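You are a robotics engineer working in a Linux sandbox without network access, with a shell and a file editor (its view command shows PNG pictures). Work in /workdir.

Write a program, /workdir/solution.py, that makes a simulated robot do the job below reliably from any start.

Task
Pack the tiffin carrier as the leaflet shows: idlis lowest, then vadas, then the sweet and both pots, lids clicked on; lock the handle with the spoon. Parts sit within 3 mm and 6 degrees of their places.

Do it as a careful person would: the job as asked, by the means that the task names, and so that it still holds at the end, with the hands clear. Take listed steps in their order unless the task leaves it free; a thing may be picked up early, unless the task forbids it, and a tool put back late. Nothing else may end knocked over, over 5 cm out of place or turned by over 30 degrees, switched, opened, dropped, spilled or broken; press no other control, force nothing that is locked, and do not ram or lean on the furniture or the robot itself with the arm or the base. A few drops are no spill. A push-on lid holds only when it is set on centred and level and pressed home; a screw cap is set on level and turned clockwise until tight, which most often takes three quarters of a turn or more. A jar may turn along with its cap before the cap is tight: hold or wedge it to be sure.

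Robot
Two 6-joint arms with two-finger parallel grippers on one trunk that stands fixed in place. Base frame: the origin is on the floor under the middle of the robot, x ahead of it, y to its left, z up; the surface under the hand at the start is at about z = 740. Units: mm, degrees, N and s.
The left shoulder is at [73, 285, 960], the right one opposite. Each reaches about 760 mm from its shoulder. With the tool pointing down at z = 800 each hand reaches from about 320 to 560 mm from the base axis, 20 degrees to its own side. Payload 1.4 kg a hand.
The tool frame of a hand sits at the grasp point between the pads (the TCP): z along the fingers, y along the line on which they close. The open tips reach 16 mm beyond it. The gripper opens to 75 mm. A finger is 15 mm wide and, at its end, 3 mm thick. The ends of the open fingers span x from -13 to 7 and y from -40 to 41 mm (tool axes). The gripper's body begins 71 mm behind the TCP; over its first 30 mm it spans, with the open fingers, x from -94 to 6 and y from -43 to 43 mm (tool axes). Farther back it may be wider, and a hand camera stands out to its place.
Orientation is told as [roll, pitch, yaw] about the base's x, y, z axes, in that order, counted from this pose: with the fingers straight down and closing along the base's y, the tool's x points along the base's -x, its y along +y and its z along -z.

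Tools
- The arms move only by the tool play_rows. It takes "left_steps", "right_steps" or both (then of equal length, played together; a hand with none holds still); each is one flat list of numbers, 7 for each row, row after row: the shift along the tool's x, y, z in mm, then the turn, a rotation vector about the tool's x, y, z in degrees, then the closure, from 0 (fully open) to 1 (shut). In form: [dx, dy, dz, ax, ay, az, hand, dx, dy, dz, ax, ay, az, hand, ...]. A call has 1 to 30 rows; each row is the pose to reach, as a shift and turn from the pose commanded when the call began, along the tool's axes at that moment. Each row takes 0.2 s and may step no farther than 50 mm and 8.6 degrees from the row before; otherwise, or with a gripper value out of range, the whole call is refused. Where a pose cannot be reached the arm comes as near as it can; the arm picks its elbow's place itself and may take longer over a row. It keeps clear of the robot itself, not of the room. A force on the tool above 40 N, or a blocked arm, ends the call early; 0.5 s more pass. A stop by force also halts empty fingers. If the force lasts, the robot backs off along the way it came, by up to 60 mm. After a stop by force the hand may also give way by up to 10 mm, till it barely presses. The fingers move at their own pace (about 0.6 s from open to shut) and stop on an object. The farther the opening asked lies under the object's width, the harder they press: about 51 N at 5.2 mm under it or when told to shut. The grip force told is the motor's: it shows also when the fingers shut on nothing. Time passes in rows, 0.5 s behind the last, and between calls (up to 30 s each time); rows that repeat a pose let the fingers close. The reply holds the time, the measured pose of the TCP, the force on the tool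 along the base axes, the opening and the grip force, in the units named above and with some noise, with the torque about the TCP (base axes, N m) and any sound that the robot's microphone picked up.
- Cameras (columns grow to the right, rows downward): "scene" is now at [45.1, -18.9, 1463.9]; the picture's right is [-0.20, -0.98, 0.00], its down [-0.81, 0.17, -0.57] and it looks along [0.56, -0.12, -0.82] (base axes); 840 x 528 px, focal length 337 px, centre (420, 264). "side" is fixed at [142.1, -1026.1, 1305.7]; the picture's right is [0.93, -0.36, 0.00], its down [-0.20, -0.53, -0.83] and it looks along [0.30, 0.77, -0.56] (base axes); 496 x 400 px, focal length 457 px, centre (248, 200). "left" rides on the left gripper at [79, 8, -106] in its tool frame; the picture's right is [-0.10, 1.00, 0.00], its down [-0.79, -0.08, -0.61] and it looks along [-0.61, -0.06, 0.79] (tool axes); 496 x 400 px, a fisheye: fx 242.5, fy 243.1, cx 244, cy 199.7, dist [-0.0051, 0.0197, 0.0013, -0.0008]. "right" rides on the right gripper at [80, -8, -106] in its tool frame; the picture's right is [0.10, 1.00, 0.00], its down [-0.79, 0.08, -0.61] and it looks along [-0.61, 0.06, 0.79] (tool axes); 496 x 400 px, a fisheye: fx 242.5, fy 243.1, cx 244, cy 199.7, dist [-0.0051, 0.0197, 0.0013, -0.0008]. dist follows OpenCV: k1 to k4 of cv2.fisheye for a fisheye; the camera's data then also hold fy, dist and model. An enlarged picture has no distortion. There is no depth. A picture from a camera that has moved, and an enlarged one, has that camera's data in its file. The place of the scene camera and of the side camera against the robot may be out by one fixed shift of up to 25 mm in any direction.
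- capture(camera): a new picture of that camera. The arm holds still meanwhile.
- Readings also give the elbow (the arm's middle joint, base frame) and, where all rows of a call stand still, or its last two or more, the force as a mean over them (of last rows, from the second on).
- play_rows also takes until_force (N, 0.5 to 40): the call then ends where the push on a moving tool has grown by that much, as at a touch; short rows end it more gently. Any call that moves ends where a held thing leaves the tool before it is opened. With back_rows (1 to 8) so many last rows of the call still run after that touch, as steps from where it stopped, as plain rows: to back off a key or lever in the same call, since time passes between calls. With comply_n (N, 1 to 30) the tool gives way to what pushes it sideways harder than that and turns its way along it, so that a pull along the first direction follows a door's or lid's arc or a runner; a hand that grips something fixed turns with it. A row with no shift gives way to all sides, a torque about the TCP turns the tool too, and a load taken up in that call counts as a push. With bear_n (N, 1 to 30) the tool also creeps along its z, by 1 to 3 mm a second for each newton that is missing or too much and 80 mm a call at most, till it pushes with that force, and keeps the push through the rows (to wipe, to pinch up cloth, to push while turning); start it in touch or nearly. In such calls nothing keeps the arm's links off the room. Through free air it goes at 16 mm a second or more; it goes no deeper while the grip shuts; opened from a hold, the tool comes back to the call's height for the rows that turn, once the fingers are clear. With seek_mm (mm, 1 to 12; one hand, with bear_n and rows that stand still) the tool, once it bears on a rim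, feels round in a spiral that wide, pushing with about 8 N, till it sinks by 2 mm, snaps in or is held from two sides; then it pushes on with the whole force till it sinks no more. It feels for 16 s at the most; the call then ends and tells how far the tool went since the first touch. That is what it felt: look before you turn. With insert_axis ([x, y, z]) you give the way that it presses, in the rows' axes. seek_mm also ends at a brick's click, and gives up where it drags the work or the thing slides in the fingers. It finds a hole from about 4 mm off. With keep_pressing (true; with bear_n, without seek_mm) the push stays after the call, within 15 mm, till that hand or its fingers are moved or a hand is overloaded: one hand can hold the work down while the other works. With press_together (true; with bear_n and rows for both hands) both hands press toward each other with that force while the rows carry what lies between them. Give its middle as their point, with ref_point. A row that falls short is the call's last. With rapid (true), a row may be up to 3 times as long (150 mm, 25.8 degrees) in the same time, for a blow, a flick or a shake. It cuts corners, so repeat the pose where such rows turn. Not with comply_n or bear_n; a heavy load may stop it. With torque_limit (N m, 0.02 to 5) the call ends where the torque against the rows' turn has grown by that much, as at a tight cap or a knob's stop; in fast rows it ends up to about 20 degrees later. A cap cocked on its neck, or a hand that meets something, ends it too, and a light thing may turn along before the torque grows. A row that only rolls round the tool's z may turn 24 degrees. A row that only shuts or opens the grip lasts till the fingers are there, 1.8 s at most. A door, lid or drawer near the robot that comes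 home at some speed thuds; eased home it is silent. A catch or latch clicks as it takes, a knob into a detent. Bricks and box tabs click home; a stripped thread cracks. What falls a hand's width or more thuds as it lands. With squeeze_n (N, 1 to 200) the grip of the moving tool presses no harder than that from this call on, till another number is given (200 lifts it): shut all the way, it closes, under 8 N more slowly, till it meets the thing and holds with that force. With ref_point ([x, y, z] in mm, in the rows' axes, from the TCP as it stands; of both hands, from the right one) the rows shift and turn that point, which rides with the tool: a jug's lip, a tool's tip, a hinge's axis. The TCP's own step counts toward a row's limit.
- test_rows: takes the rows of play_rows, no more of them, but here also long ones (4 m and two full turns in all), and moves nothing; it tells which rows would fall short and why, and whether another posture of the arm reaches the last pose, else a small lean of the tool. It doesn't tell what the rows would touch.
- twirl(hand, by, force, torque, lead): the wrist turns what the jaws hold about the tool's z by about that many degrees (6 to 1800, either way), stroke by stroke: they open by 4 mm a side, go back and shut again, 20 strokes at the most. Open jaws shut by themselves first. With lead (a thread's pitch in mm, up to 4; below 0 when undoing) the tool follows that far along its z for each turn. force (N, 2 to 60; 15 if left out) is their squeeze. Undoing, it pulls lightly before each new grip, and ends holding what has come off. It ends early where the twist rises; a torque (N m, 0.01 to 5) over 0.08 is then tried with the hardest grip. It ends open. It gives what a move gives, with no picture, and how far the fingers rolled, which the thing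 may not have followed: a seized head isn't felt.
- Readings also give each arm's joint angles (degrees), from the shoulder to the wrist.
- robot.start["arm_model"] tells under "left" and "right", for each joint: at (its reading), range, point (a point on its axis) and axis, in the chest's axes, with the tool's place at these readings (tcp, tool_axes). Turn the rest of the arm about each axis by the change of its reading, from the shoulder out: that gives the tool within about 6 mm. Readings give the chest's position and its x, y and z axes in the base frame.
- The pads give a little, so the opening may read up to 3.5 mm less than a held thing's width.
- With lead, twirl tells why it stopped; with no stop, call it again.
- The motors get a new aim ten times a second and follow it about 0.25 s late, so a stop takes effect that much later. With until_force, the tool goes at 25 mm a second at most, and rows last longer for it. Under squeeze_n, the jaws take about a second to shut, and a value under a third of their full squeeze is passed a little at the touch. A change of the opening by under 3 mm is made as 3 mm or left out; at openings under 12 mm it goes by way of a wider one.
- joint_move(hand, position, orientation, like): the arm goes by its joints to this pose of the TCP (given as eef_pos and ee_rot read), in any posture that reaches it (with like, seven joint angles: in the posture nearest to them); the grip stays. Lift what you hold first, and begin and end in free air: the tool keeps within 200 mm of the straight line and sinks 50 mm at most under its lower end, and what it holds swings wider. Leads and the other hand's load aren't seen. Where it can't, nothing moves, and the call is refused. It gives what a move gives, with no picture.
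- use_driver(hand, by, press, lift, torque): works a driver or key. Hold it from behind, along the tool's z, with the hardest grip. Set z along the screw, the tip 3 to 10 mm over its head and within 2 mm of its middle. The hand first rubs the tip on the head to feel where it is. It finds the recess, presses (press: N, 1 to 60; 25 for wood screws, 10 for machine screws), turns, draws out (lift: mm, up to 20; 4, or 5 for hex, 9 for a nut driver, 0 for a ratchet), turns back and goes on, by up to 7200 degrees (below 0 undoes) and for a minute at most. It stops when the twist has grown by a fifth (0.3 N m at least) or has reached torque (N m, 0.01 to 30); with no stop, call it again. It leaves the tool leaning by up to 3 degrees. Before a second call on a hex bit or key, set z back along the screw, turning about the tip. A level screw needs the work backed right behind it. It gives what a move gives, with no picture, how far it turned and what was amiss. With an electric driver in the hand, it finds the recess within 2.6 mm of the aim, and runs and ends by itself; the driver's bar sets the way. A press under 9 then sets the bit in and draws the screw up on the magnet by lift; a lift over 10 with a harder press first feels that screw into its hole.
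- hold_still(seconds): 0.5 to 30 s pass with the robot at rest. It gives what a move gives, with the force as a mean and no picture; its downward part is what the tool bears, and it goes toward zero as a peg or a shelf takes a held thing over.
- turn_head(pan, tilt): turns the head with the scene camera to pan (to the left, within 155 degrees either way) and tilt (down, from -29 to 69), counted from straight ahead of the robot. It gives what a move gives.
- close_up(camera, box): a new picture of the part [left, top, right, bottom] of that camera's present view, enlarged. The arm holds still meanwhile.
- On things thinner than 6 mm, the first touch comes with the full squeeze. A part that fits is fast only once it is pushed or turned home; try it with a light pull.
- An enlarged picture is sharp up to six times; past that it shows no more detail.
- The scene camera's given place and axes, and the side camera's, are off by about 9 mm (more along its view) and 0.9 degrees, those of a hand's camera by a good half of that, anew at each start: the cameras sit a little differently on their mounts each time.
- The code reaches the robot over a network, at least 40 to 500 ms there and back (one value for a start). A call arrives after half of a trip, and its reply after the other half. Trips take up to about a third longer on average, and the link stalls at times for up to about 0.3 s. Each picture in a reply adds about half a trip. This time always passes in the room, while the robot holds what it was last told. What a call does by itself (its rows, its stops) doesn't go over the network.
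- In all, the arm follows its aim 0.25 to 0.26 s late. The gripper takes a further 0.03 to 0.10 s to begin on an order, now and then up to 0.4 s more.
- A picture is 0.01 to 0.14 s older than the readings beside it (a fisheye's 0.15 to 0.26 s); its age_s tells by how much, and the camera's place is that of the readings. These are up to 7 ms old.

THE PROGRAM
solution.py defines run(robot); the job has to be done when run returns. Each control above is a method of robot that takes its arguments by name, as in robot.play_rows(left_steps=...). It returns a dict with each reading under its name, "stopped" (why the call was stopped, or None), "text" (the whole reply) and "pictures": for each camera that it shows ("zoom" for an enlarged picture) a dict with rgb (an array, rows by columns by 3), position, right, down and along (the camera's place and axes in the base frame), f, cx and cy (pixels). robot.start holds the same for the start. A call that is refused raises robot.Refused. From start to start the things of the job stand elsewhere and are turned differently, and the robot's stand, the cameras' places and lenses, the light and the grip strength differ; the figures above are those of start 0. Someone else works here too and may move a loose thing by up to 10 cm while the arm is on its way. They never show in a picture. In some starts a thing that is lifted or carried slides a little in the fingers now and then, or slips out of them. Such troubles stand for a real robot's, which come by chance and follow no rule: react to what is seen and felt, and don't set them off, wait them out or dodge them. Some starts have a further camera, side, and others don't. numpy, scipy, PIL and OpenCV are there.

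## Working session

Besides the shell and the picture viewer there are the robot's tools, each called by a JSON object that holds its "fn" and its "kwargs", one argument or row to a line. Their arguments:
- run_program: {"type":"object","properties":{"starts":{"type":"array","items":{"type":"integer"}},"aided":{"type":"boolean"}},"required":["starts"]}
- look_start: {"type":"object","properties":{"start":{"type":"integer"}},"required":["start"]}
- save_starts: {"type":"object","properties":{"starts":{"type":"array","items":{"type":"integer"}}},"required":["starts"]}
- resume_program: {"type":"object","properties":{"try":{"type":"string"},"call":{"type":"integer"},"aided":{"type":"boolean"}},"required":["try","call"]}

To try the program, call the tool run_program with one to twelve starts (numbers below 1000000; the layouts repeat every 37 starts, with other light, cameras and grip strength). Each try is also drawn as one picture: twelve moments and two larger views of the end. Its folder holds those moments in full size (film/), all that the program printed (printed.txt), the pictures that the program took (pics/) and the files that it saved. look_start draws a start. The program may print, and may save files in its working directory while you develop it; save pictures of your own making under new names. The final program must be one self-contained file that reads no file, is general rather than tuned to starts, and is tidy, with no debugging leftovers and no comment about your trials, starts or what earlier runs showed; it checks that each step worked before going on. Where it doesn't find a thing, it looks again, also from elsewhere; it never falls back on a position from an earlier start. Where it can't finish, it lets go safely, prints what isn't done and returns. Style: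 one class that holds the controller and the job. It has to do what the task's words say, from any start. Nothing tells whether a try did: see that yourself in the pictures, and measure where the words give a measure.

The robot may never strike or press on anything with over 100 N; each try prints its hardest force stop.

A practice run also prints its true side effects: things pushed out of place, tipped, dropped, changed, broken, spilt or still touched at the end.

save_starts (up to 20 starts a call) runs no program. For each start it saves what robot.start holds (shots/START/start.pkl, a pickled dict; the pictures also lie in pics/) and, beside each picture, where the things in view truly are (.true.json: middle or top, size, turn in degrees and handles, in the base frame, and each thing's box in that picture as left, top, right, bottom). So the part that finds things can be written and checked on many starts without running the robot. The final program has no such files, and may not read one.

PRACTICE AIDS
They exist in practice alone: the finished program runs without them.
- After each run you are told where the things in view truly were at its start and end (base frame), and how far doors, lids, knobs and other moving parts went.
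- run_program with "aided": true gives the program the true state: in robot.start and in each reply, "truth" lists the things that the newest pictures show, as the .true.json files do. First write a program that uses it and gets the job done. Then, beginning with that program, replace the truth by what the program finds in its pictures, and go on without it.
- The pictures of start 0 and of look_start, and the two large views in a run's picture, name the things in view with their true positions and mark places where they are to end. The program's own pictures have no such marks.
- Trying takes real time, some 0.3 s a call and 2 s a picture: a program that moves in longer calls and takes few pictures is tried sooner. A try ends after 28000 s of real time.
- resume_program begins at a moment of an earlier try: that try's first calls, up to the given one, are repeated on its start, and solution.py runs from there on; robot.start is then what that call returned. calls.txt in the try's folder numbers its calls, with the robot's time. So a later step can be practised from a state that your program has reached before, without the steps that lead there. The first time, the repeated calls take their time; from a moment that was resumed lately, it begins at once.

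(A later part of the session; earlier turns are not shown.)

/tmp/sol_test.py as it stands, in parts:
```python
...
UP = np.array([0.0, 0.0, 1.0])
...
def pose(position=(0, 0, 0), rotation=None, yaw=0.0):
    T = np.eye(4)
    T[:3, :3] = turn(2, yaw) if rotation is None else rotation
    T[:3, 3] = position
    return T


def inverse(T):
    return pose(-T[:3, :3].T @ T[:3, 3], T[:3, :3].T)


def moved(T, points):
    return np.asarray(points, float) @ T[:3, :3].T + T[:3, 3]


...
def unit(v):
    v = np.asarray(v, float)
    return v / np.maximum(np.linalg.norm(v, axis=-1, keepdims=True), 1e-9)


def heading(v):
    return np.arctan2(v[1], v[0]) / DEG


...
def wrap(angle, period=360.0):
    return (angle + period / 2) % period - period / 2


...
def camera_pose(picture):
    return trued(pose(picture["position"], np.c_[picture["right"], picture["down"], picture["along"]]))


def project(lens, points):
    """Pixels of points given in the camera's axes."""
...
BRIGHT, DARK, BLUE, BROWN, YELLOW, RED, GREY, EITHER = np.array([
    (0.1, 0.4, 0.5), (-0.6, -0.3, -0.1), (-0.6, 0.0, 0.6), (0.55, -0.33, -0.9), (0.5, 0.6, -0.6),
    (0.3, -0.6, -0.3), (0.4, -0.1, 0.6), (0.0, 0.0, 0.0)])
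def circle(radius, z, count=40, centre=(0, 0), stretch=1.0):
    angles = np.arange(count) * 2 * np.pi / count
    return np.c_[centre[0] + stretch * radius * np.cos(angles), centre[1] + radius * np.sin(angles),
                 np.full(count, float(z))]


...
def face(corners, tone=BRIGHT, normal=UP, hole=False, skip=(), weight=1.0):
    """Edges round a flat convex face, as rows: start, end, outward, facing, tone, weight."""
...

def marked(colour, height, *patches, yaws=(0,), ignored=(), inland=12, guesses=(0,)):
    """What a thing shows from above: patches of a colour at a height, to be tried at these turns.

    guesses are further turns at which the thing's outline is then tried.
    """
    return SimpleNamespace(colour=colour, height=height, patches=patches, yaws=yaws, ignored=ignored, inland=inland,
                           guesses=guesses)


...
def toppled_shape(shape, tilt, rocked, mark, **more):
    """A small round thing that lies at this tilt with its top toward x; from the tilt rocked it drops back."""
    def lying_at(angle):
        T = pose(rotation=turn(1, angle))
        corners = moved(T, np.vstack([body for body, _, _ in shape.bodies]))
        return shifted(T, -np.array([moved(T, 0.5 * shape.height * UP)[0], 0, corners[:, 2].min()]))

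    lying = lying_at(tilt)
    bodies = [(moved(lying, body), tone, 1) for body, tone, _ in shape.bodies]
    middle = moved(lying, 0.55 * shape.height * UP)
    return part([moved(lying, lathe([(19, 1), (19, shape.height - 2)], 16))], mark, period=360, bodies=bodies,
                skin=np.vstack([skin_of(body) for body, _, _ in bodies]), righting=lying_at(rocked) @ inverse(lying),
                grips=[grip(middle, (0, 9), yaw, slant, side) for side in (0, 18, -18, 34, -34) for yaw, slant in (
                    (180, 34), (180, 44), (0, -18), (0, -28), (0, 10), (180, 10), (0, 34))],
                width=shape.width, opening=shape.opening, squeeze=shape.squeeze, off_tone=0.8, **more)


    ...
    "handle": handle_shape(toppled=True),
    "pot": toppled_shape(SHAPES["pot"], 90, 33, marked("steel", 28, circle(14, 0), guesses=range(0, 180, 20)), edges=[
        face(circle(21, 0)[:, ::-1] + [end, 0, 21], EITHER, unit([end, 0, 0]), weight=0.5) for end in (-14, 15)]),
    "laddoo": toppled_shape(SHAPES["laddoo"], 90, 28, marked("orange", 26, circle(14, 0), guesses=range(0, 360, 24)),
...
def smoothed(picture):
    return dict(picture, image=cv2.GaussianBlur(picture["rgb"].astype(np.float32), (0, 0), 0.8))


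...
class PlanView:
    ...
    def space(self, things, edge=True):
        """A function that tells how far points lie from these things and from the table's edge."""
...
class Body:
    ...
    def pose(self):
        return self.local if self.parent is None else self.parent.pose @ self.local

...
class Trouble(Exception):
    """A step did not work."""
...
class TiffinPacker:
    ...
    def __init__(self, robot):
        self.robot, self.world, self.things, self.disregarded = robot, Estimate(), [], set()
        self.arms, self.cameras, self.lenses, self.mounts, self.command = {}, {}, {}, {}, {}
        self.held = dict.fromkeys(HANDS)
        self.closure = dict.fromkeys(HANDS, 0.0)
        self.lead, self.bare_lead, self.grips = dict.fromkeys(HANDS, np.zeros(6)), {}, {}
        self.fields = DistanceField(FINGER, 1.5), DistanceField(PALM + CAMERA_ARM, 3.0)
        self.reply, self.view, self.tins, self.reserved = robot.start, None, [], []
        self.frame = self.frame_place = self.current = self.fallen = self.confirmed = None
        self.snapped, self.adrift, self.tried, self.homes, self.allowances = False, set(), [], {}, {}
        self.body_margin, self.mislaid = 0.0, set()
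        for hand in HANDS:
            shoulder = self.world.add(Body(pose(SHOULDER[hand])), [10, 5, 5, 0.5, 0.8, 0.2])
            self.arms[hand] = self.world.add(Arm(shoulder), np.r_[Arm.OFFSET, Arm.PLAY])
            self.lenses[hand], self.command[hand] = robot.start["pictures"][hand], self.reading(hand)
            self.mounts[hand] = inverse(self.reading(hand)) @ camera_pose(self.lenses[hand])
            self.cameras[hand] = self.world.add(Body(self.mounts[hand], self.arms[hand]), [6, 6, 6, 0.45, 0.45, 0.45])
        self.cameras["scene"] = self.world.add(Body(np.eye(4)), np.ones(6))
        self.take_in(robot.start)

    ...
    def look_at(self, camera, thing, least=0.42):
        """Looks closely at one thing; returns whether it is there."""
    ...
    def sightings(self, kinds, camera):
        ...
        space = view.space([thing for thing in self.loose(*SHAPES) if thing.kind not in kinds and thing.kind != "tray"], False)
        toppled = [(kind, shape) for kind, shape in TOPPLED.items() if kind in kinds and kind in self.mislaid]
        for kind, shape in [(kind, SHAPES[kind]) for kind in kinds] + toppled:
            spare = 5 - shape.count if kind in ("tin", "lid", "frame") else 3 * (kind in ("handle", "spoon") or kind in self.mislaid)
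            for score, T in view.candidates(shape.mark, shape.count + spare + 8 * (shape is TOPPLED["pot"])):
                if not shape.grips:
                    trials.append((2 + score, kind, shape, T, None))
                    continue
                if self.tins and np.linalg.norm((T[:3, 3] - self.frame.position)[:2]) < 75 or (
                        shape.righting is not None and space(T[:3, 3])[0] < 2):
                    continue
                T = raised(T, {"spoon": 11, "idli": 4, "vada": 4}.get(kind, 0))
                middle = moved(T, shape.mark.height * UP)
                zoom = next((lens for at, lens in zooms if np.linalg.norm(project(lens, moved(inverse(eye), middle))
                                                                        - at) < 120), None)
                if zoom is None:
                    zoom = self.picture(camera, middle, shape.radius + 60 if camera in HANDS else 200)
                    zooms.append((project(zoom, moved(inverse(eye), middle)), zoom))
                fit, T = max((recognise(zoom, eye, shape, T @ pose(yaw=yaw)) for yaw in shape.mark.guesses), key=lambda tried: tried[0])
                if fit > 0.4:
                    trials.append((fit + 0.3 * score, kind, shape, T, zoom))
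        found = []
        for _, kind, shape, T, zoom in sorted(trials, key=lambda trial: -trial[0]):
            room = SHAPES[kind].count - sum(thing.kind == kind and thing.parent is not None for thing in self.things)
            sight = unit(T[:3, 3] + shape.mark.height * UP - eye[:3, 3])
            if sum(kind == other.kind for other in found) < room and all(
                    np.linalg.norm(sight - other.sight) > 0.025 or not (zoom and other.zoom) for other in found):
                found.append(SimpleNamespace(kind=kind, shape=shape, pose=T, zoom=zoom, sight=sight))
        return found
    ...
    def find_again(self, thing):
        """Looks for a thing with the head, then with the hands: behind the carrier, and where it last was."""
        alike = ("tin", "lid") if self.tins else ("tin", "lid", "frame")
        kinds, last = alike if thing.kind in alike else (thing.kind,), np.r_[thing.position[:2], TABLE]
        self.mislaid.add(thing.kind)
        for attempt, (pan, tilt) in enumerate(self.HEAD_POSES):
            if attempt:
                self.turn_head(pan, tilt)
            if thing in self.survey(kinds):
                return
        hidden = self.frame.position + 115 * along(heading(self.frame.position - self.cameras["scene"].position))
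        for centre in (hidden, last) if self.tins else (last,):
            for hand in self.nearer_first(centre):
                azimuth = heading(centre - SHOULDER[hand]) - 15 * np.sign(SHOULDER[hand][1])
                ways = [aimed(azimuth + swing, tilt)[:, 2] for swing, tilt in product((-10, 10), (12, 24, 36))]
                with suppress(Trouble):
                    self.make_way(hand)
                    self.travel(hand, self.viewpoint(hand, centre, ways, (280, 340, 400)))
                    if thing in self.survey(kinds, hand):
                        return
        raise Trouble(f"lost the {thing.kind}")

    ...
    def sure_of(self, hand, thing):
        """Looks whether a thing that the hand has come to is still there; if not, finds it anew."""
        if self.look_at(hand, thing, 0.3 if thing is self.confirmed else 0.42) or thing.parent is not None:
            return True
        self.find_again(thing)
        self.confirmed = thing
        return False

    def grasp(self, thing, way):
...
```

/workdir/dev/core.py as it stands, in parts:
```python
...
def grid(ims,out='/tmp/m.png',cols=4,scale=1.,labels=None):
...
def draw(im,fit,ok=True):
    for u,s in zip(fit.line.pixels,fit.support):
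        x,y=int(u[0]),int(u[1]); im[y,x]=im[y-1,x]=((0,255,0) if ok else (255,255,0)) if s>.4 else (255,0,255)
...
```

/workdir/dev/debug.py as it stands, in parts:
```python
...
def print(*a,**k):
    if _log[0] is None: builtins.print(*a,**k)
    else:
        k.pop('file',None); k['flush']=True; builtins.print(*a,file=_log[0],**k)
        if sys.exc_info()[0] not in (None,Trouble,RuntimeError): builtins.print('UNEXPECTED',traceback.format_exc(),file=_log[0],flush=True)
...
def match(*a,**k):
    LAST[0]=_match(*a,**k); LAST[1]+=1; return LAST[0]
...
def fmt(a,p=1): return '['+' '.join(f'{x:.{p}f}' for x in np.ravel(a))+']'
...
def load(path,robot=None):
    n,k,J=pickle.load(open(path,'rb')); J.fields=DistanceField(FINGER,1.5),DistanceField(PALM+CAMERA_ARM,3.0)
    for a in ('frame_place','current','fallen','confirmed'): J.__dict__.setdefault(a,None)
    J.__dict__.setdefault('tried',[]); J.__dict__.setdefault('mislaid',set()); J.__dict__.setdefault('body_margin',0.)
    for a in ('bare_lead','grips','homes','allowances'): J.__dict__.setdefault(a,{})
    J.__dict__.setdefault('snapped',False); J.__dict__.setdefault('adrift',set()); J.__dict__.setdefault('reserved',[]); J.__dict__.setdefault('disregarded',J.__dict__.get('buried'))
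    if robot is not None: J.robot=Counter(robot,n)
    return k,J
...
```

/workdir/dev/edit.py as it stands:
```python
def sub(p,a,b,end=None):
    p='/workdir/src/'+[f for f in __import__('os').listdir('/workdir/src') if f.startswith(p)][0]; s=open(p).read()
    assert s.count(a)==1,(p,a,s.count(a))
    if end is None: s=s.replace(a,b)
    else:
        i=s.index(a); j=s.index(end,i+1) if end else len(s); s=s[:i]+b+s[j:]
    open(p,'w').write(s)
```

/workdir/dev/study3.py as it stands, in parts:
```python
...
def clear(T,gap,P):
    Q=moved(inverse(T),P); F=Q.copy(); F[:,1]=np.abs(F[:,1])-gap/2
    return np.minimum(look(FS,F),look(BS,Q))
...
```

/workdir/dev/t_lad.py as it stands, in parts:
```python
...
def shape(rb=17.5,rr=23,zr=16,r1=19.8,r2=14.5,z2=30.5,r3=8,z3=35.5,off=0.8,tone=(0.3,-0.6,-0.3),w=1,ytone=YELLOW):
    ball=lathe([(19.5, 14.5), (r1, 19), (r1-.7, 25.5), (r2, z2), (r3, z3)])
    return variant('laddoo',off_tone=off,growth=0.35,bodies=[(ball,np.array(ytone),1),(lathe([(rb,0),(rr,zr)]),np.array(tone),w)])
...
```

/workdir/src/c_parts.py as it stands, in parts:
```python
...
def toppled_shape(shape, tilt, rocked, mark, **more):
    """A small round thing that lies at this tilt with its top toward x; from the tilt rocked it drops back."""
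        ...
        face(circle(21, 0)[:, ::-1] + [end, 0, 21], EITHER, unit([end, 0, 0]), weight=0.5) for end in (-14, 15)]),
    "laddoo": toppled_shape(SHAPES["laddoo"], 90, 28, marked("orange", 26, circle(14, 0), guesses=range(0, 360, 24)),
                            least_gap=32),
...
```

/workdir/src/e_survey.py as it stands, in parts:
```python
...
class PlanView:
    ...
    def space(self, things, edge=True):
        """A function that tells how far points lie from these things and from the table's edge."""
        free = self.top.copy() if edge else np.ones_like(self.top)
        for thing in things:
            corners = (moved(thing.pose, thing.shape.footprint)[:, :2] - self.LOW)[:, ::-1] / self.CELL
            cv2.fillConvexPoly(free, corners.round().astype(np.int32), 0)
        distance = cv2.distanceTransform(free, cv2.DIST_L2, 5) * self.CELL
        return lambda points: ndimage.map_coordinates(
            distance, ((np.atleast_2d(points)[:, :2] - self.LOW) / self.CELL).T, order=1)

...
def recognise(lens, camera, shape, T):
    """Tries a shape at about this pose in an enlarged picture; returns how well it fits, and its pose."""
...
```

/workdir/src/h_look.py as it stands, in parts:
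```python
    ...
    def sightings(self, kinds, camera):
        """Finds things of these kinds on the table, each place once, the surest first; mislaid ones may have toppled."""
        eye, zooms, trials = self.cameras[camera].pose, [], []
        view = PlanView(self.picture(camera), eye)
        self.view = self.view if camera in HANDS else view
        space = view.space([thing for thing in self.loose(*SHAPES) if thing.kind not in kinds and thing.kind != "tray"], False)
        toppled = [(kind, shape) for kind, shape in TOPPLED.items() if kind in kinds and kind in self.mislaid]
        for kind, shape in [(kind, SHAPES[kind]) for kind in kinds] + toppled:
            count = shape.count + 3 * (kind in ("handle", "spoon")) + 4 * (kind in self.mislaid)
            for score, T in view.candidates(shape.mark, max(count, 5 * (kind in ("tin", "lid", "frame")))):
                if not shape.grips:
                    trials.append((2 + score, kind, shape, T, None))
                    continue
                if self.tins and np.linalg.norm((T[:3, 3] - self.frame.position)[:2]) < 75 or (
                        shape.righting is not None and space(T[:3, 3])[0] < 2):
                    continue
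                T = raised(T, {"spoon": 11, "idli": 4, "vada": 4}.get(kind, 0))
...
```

```bash
cd /workdir; cat > /tmp/e5.py <<'EOF'
exec(open('/workdir/dev/edit.py').read())
sub('e','distance = cv2.distanceTransform(free, cv2.DIST_L2, 5) * self.CELL','distance = np.minimum(cv2.distanceTransform(free, cv2.DIST_L2, 5), 300) * self.CELL')
sub('c','toppled_shape(SHAPES["laddoo"], 90, 28,','toppled_shape(SHAPES["laddoo"], 67, 20,')
EOF
python /tmp/e5.py; cat > /tmp/t2.py <<'EOF'
import sys; sys.argv=['x']
exec(open('/workdir/dev/debug.py').read())
def pic(r,n):
    j=json.load(open(f'/workdir/runs/{r}/pics/{n}.json')); j['rgb']=np.array(Image.open(f'/workdir/runs/{r}/pics/{n}.png').convert('RGB')); 
    for k in ('position','right','down','along'): j[k]=np.array(j[k])
    return smoothed(j)
ims=[];labs=[]
for r,n,tr,yaw in (('040_start42',136,(504,-122),-145),('040_start42',140,(504,-122),-145),('040_start43',142,(615,-280),-111),('040_start44',136,(342,-276),42),('040_start47',137,(337,-72),115),('040_start47',140,(337,-72),115),('040_start47',160,(333,-96),107)):
    fs=sorted(glob.glob(f'/workdir/runs/{r}/pics/*_zoom.png'),key=lambda f:abs(int(os.path.basename(f)[:3])-n))
    L=pic(r,os.path.basename(fs[0])[:-4]); eye=camera_pose(L)
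    # start from the orange blob
    h=L['image']; m=(h[...,0]>1.25*h[...,1])&(h[...,1]>1.7*h[...,2])&(h[...,0]>120); lab,c=ndimage.label(m)
    u=project(L,moved(inverse(eye),np.r_[tr,766]))[0]; cs=np.array(ndimage.center_of_mass(m,lab,range(1,c+1)))[:,::-1]; sz=ndimage.sum(m,lab,range(1,c+1))
    if not c: continue
    u=cs[np.argmax(sz*(np.linalg.norm(cs-u,axis=1)<120))]
    d=eye[:3,:3]@np.r_[(u-[L['cx'],L['cy']])/L['f'],1]; p=eye[:3,3]+d*(766-eye[2,3])/d[2]; T=pose(np.r_[p[:2],740])
    out=[]
    for sh in (SHAPES['laddoo'],TOPPLED['laddoo']):
        res=[recognise(L,eye,sh,T@pose(yaw=y)) for y in sh.mark.guesses]; f,B=max(res,key=lambda x:x[0])
        out.append((round(f,2),round(wrap(heading(B[:,0])-yaw+90)),round(B[2,3]-740,1)))
        fit=match(L,sh,inverse(eye)@B,np.eye(6)*.01,()); im=L['rgb'].copy(); draw(im,fit); s=int(45*fit.line.scale)
        x,y=map(int,u); cr=im[max(y-s,0):y+s,max(x-s,0):x+s]; ims.append(cv2.resize(cr,(300,300),interpolation=cv2.INTER_NEAREST)); labs.append(f'{r[-2:]} {n} {f:.2f}')
    print(r,os.path.basename(fs[0]),out)
grid(ims,cols=4,labels=labs)
EOF
python /tmp/t2.py
```

```text
040_start42 136_zoom.png [(np.float64(0.57), -125, np.float64(8.7)), (np.float64(0.51), 19, np.float64(10.4))]
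040_start42 142_zoom.png [(np.float64(0.47), -125, np.float64(-3.5)), (np.float64(0.34), -54, np.float64(-10.8))]
040_start43 142_zoom.png [(np.float64(0.4), -160, np.float64(5.3)), (np.float64(0.46), 18, np.float64(13.7))]
040_start44 136_zoom.png [(np.float64(0.64), 48, np.float64(0.2)), (np.float64(0.75), 169, np.float64(19.4))]
040_start47 137_zoom.png [(np.float64(0.81), -25, np.float64(3.8)), (np.float64(0.55), 143, np.float64(-1.0))]Traceback (most recent call last):
  File "/tmp/t2.py", line 13, in <module>
    u=project(L,moved(inverse(eye),np.r_[tr,766]))[0]; cs=np.array(ndimage.center_of_mass(m,lab,range(1,c+1)))[:,::-1]; sz=ndimage.sum(m,lab,range(1,c+1))
                                                          ~~~~~~~~~~~~~~~~~~~~~~~~~~~~~~~~~~~~~~~~~~~~~~~~~~~~^^^^^^^^
IndexError: too many indices for array: array is 1-dimensional, but 2 were indexed
```

View /tmp/m.png

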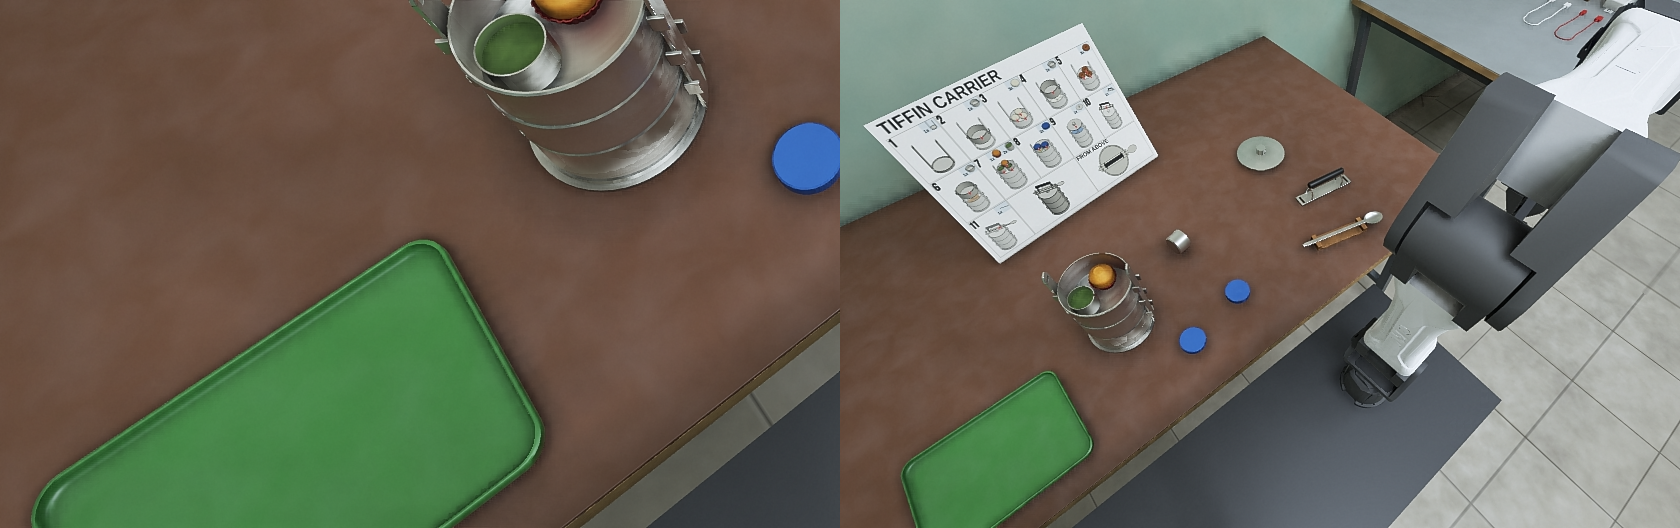

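```bash
cd /workdir; cat > /tmp/t3.py <<'EOF'
import sys; sys.argv=['x']
exec(open('/workdir/dev/debug.py').read())
def recs(f):
    out=[]
    with open(f,'rb') as fh:
        L=pickle.load(fh)
        while True:
            try: out.append(pickle.load(fh))
            except EOFError: break
    L['rgb']=cv2.imdecode(L['png'],1); return smoothed(L),out
D=[]
for r,lo,hi,yaw in (('040_start42',135,146,-145),('040_start44',135,138,42),('040_start47',136,150,115),('040_start47',159,161,None)):
    for n in range(lo,hi):
        f=f'/workdir/runs/{r}/dbg/{n}.pkl'
        if os.path.exists(f):
            L,rs=recs(f)
            for x in rs:
                if x['kind']=='laddoo': D.append((r,n,yaw,L,x))
pickle.dump(D,open('/tmp/D.pkl','wb'))
ims=[];labs=[]
for r,n,yaw,L,x in D:
    u=project(L,moved(x['after'],[0,0,20]))[0]; s=int(45*L['f']/np.linalg.norm(x['after'][:3,3])); X,Y=map(int,u)
    ims.append(cv2.resize(L['rgb'][max(Y-s,0):Y+s,max(X-s,0):X+s],(300,300),interpolation=cv2.INTER_CUBIC)); labs.append(f"{r[-2:]} {n} {x['camera']}")
grid(ims,cols=5,labels=labs); print(labs)
EOF
python /tmp/t3.py
```

```text
['42 136 scene', '42 140 right', '42 144 scene', '44 136 scene', '47 137 right', '47 143 left', '47 145 left', '47 149 left', '47 160 scene']
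```

View /tmp/m.png

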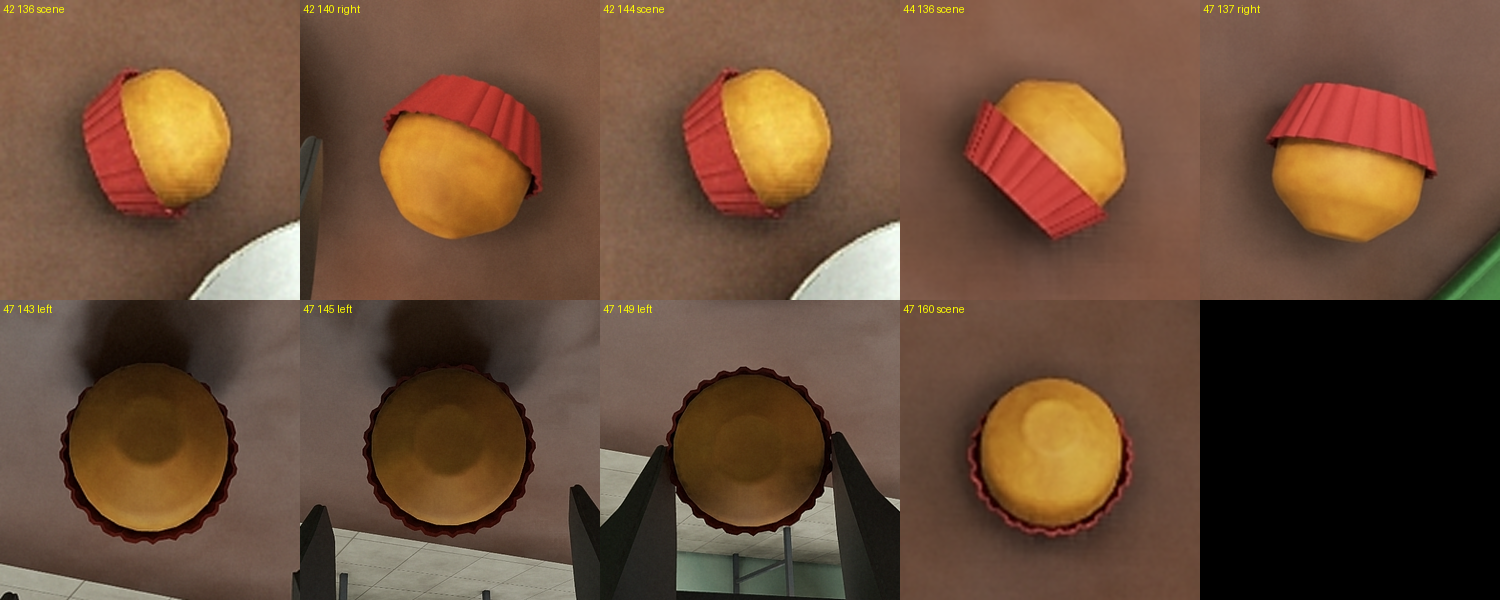

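```bash
cd /workdir; cat > /tmp/t4.py <<'EOF'
import sys; sys.argv=['x']
exec(open('/workdir/dev/debug.py').read())
D=pickle.load(open('/tmp/D.pkl','rb')); ims=[];labs=[]
for r,n,yaw,L,x in D:
    eye=camera_pose(L); P=eye@x['after']; 
    T=P@pose(yaw=-heading(P[:,0]))
    if n==149: continue
    out=[]
    for sh in (SHAPES['laddoo'],TOPPLED['laddoo']):
        res=[recognise(L,eye,sh,T@pose(yaw=y)) for y in sh.mark.guesses]; f,B=max(res,key=lambda x:x[0])
        out.append((round(float(f),2),round(wrap(heading(B[:,0])-(yaw or 0)+90)),fmt(B[:3,3]-T[:3,3])))
        fit=match(L,sh,inverse(eye)@B,np.eye(6)*.01,()); im=L['rgb'].copy(); draw(im,fit); s=int(40*fit.line.scale)
        X,Y=map(int,project(L,moved(x['after'],[0,0,20]))[0]); cr=im[max(Y-s,0):Y+s,max(X-s,0):X+s]; ims.append(cv2.resize(cr,(250,250),interpolation=cv2.INTER_AREA)); labs.append(f'{r[-2:]} {n} {f:.2f}')
    print(r,n,x['camera'],out)
grid(ims,cols=6,labels=labs)
EOF
python /tmp/t4.py
```

```text
040_start42 136 scene [(0.5, -125, '[4.5 -1.5 2.8]'), (0.68, 136, '[2.8 -0.6 -1.9]')]
040_start42 140 right [(0.32, -125, '[2.9 -2.0 3.7]'), (0.56, 142, '[3.0 1.0 0.4]')]
040_start42 144 scene [(0.52, -125, '[4.4 -1.5 2.8]'), (0.69, 137, '[3.1 -0.7 -2.4]')]
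040_start44 136 scene [(0.51, 48, '[0.4 -0.3 -0.8]'), (0.81, -17, '[-5.6 5.7 7.2]')]
040_start47 137 right [(0.39, -25, '[2.2 3.6 0.8]'), (0.56, 4, '[0.6 0.9 -1.1]')]
040_start47 143 left [(0.34, -25, '[-7.4 -3.6 -0.6]'), (0.7, 2, '[-0.4 0.2 0.1]')]
040_start47 145 left [(0.28, -25, '[-3.4 -1.2 2.7]'), (0.63, 3, '[1.0 0.9 -0.1]')]
040_start47 160 scene [(0.8, 90, '[-0.5 0.1 1.3]'), (0.54, -116, '[-1.0 0.8 -4.0]')]
```

View /tmp/m.png

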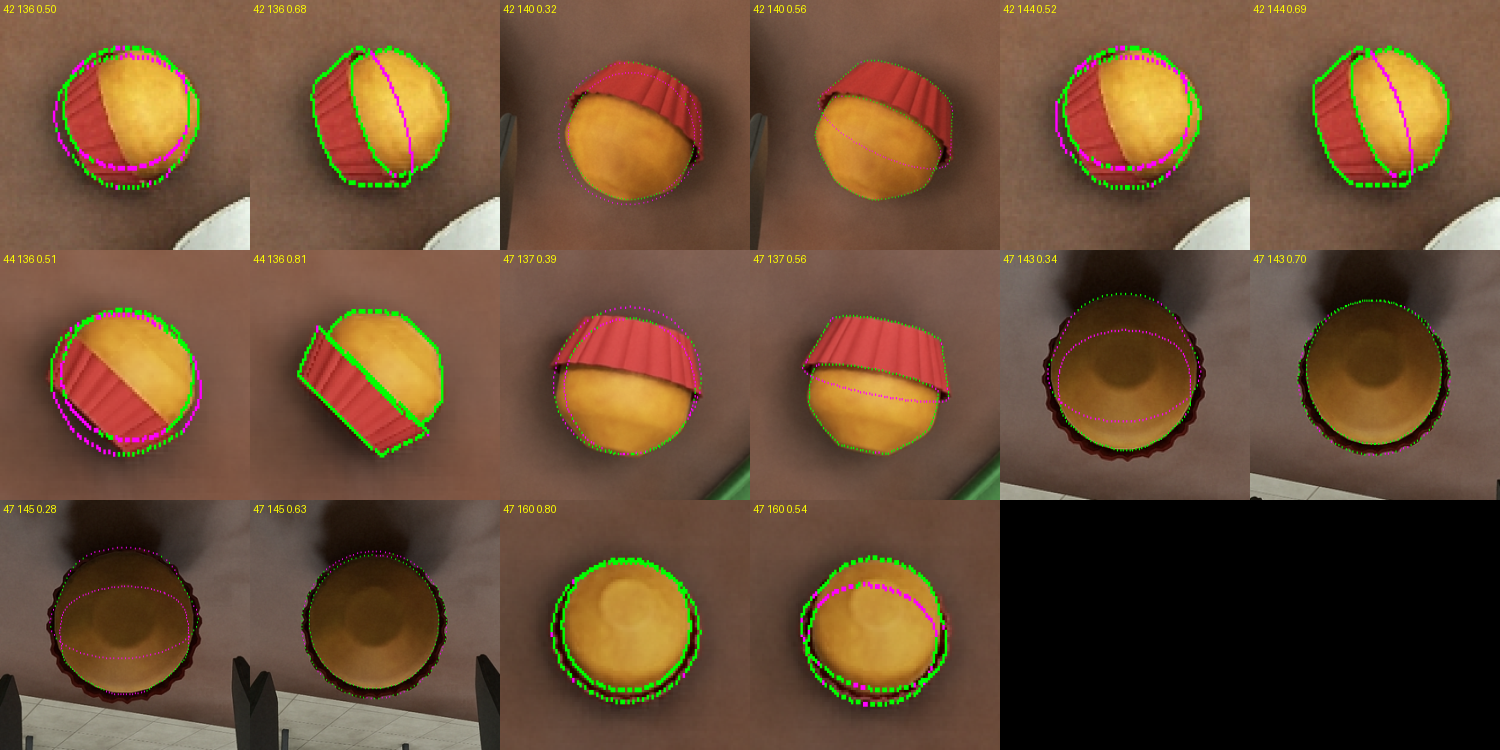

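```bash
cd /workdir; cat > /tmp/e6.py <<'EOF'
exec(open('/workdir/dev/edit.py').read())
sub('c','middle = moved(lying, 0.55 * shape.height * UP)','middle = moved(lying, 16 * UP)')
sub('c','inland=12, guesses=(0,)):','inland=12, guesses=(0,), least=0.0):')
sub('c','''    guesses are further turns at which the thing's outline is then tried.
''','''    guesses are further turns at which the thing's outline is then tried; least is what both fits have to add up to.
''')
sub('c','guesses=guesses)','guesses=guesses, least=least)')
sub('c','''marked("steel", 28, circle(14, 0), guesses=range(0, 180, 20)), edges=[
        face(circle(21, 0)[:, ::-1] + [end, 0, 21], EITHER, unit([end, 0, 0]), weight=0.5) for end in (-14, 15)]),''',
'''marked("steel", 28, circle(14, 0), guesses=range(0, 180, 20), least=1.3),
                         edges=[face(circle(21, 0)[:, ::-1] + [end, 0, 21], EITHER, unit([end, 0, 0]), weight=0.5)
                                for end in (-14, 15)]),''')
sub('h','''                if fit > 0.4:
''','''                if fit > max(0.4, shape.mark.least - score):
''')
sub('h','''                if self.tins and np.linalg.norm((T[:3, 3] - self.frame.position)[:2]) < 75 or (
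                        shape.righting is not None and space(T[:3, 3])[0] < 2):
                    continue
''','''                if (shape.righting is not None and space(T[:3, 3])[0] < 2) or any(
                        np.linalg.norm((T[:3, 3] - centre)[:2]) < radius for centre, radius in barred):
                    continue
''')
sub('h','''            count = shape.count + 3 *''','''            barred = [(self.frame.position, 75) for _ in self.tins[:1]] + [(place, 22) for place in self.refuted.get(kind, ())]
            count = shape.count + 3 *''')
sub('h','''        raise Trouble(f"lost the {thing.kind}")''','''        self.refuted.clear()
        raise Trouble(f"lost the {thing.kind}")''')
sub('g','self.body_margin, self.mislaid = 0.0, set()','self.body_margin, self.mislaid, self.refuted = 0.0, set(), {}')
sub('i','''        """Looks whether a thing that the hand has come to is still there; if not, finds it anew."""''','''        """Looks whether a thing that the hand has come to is still there; if not, finds it anew.

        A place at which the hand twice sees nothing of it no longer counts.
        """''')
sub('i','''        if self.look_at(hand, thing, 0.3 if thing is self.confirmed else 0.42) or thing.parent is not None:
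            return True
        self.find_again(thing)
        self.confirmed = thing
        return False
''','''        again = thing is self.doubted[0] and np.linalg.norm(thing.position - self.doubted[1]) < 15
        if self.look_at(hand, thing, 0.3 if again else 0.42) or thing.parent is not None:
            return True
        if again:
            self.refuted.setdefault(thing.kind, []).append(thing.position)
        self.doubted = thing, thing.position
        self.find_again(thing)
        return False
''')
sub('g','self.frame = self.frame_place = self.current = self.fallen = self.confirmed = None','self.frame = self.frame_place = self.current = self.fallen = None')
sub('g','self.body_margin, self.mislaid, self.refuted = 0.0, set(), {}','self.body_margin, self.mislaid, self.refuted, self.doubted = 0.0, set(), {}, (None, None)')
s=open('/workdir/dev/debug.py').read()
s=s.replace("J.__dict__.setdefault('mislaid',set());","J.__dict__.setdefault('mislaid',set()); J.__dict__.setdefault('refuted',{}); J.__dict__.setdefault('doubted',(None,None));")
open('/workdir/dev/debug.py','w').write(s)
EOF
python /tmp/e6.py; grep -n confirmed src/*.py; python dev/build.py /tmp/sol_test.py; ls runs/040_start47; head -c 1200 runs/040_start47/calls.txt; cat dev/build.py; sed -n 20,60p src/f_world.py
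```

```text
2610 lines; longest 136 ; over 130: 4
calls.txt
ck0.pkl
ck1.pkl
ck2.pkl
dbg
film
film.png
log.txt
moves.pkl
pics
printed.txt
solution.py
1 5.8 s play_rows
2 8.2 s play_rows
3 13.0 s play_rows
4 14.6 s play_rows
5 15.8 s turn_head
6 15.9 s capture
7 16.1 s capture
8 18.3 s close_up
9 19.0 s close_up
10 19.6 s close_up
11 20.5 s close_up
12 20.9 s close_up
13 25.2 s close_up
14 25.5 s close_up
15 25.8 s close_up
16 26.1 s close_up
17 27.4 s close_up
18 27.9 s close_up
19 28.3 s close_up
20 28.7 s close_up
21 29.1 s close_up
22 29.6 s close_up
23 29.9 s close_up
24 30.1 s close_up
25 30.3 s close_up
26 30.6 s close_up
27 36.9 s play_rows
28 38.7 s play_rows
29 40.1 s play_rows
30 40.2 s close_up
31 40.4 s capture
32 44.4 s play_rows
33 45.7 s play_rows
34 45.8 s close_up
35 45.9 s capture
36 51.0 s play_rows
37 52.6 s play_rows
38 53.9 s play_rows
39 54.0 s close_up
40 54.2 s capture
41 59.0 s play_rows
42 59.1 s capture
43 64.0 s play_rows
44 65.6 s play_rows
45 70.4 s play_rows
46 72.4 s play_rows
47 73.8 s play_rows
48 74.0 s close_up
49 74.2 s capture
50 78.5 s play_rows
51 79.7 s play_rows
52 79.8 s close_up
53 80.0 s capture
54 85.1 s play_rows
55 86.7 s play_rows
56 87.9 s play_rows
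57 88.0 s close_up
58 88.2 s capture
59 92.9 s play_rows
60 93.0 s capture
61 94.7 s play_rows
62 98.6 s play_rows
63 98.7 s close_# builds the self-contained solution (without the note calls) and lints it a little
import ast,glob,sys,re
src=''.join(open(f).read() for f in sorted(glob.glob('/workdir/src/*.py')))
lines=src.split('\n'); drop=set()
for n in ast.walk(ast.parse(src)):
    if isinstance(n,ast.Expr) and isinstance(n.value,ast.Call) and getattr(n.value.func,'attr','')=='note': drop|=set(range(n.lineno,n.end_lineno+1))
    if isinstance(n,ast.FunctionDef) and n.name=='note': drop|=set(range(n.lineno,n.end_lineno+2))
out='\n'.join(l for i,l in enumerate(lines,1) if i not in drop)
tree=ast.parse(out); compile(out,'solution','exec')
loads={n.id for n in ast.walk(tree) if isinstance(n,ast.Name) and isinstance(n.ctx,ast.Load)}|{n.attr for n in ast.walk(tree) if isinstance(n,ast.Attribute) and isinstance(n.ctx,ast.Load)}
for n in ast.walk(tree):
    if isinstance(n,(ast.FunctionDef,ast.ClassDef)) and n.name not in loads and n.name not in('run','__init__'): print('unused def',n.name)
    if isinstance(n,ast.alias) and (n.asname or n.name) not in loads: print('unused import',n.name)
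    if isinstance(n,ast.Attribute) and isinstance(n.ctx,ast.Store) and n.attr not in loads: print('unused attr',n.attr)
    if isinstance(n,ast.Name) and isinstance(n.ctx,ast.Store) and n.id not in loads and n.id!='_': print('unused name',n.id,n.lineno)
    if isinstance(n,ast.FunctionDef):
        L={m.id for m in ast.walk(n) if isinstance(m,ast.Name) and isinstance(m.ctx,ast.Load)}
        for m in ast.walk(n):
            if isinstance(m,ast.Name) and isinstance(m.ctx,ast.Store) and m.id not in L and m.id!='_': print('unused local',n.name,m.id)
        for a in n.args.args:
            if a.arg not in L and a.arg!='self': print('unused arg',n.name,a.arg)
print(len(out.split('\n')),'lines; longest',max(map(len,out.split('\n'))),'; over 130:',sum(len(l)>130 for l in out.split('\n')))
open(sys.argv[1] if len(sys.argv)>1 else '/workdir/solution.py','w').write(out)

    def motions(self):
        return twists(self.pose)

    def correct(self, change):
        self.local = trued(self.local @ from_vector(change))


class Arm(Body):
    """A tool whose joints are off their readings by a lasting and a passing error each."""
    size = 12
    OFFSET = np.array([1.0, 2.2, 2.4, 2.7, 1.5, 2.0])
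    PLAY = np.array([0.15, 0.15, 0.12, 0.2, 0.2, 0.15])
    PLAY_RANGE, PLAY_STROKE = 150.0, 30.0

    def __init__(self, shoulder):
        super().__init__(np.eye(4), shoulder)
        self.errors, self.read, self.gap = np.zeros(12), np.zeros(6), FULL_GAP

    @property
    def offsets(self):
        return self.errors[:6] + self.errors[6:]

    def motions(self):
        _, points, axes = arm_chain(self.read + self.offsets)
        return twists(self.parent.pose) @ np.tile(np.c_[np.cross(points, axes) * DEG, axes].T, 2)

    def correct(self, change=0.0):
        self.errors += change
        self.local = arm_chain(self.read + self.offsets)[0]


class Estimate:
    """One Kalman filter over the arms' errors, the cameras' mounts and the poses of all things."""

    def __init__(self):
        self.bodies, self.covariance = [], np.zeros((0, 0))

    def add(self, body, sigmas):
        body.slots = slice(len(self.covariance), len(self.covariance) + body.size)
        self.covariance = np.pad(self.covariance, (0, body.size))
```

```bash
cd /workdir && python dev/build.py && wc solution.py && head -60 solution.py && cp solution.py /tmp/sol_v1.py && cp -r src /tmp/src_c14
```

```text
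2610 lines; longest 136 ; over 130: 4
  2609  16654 140615 solution.py
"""Packs a three-tier tiffin carrier with two arms, in the order of its leaflet."""
from contextlib import suppress
from functools import cache, partial
from itertools import pairwise, product
from types import SimpleNamespace

import cv2
import numpy as np
from scipy import ndimage
from scipy.sparse.csgraph import dijkstra
from scipy.spatial import ConvexHull, cKDTree
from scipy.spatial.distance import cdist
from scipy.spatial.transform import Rotation

cv2.setNumThreads(1)

DEG = np.pi / 180
UP = np.array([0.0, 0.0, 1.0])


# ---------------------------------------------------------------- rigid motions (mm, degrees)

def turn(axis, angle):
    """Rotation matrix about coordinate axis 0, 1 or 2."""
    i, j = (axis + 1) % 3, (axis + 2) % 3
    R = np.eye(3)
    R[i, i] = R[j, j] = np.cos(angle * DEG)
    R[j, i] = np.sin(angle * DEG)
    R[i, j] = -R[j, i]
    return R


def pose(position=(0, 0, 0), rotation=None, yaw=0.0):
    T = np.eye(4)
    T[:3, :3] = turn(2, yaw) if rotation is None else rotation
    T[:3, 3] = position
    return T


def inverse(T):
    return pose(-T[:3, :3].T @ T[:3, 3], T[:3, :3].T)


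def moved(T, points):
    return np.asarray(points, float) @ T[:3, :3].T + T[:3, 3]


def shifted(T, by):
    return pose(T[:3, 3] + by, T[:3, :3])


def from_vector(v):
    return pose(v[:3], cv2.Rodrigues(np.asarray(v[3:6], float) * DEG)[0])


def to_vector(T):
    return np.r_[T[:3, 3], Rotation.from_matrix(T[:3, :3]).as_rotvec(degrees=True)]


def trued(T):
```

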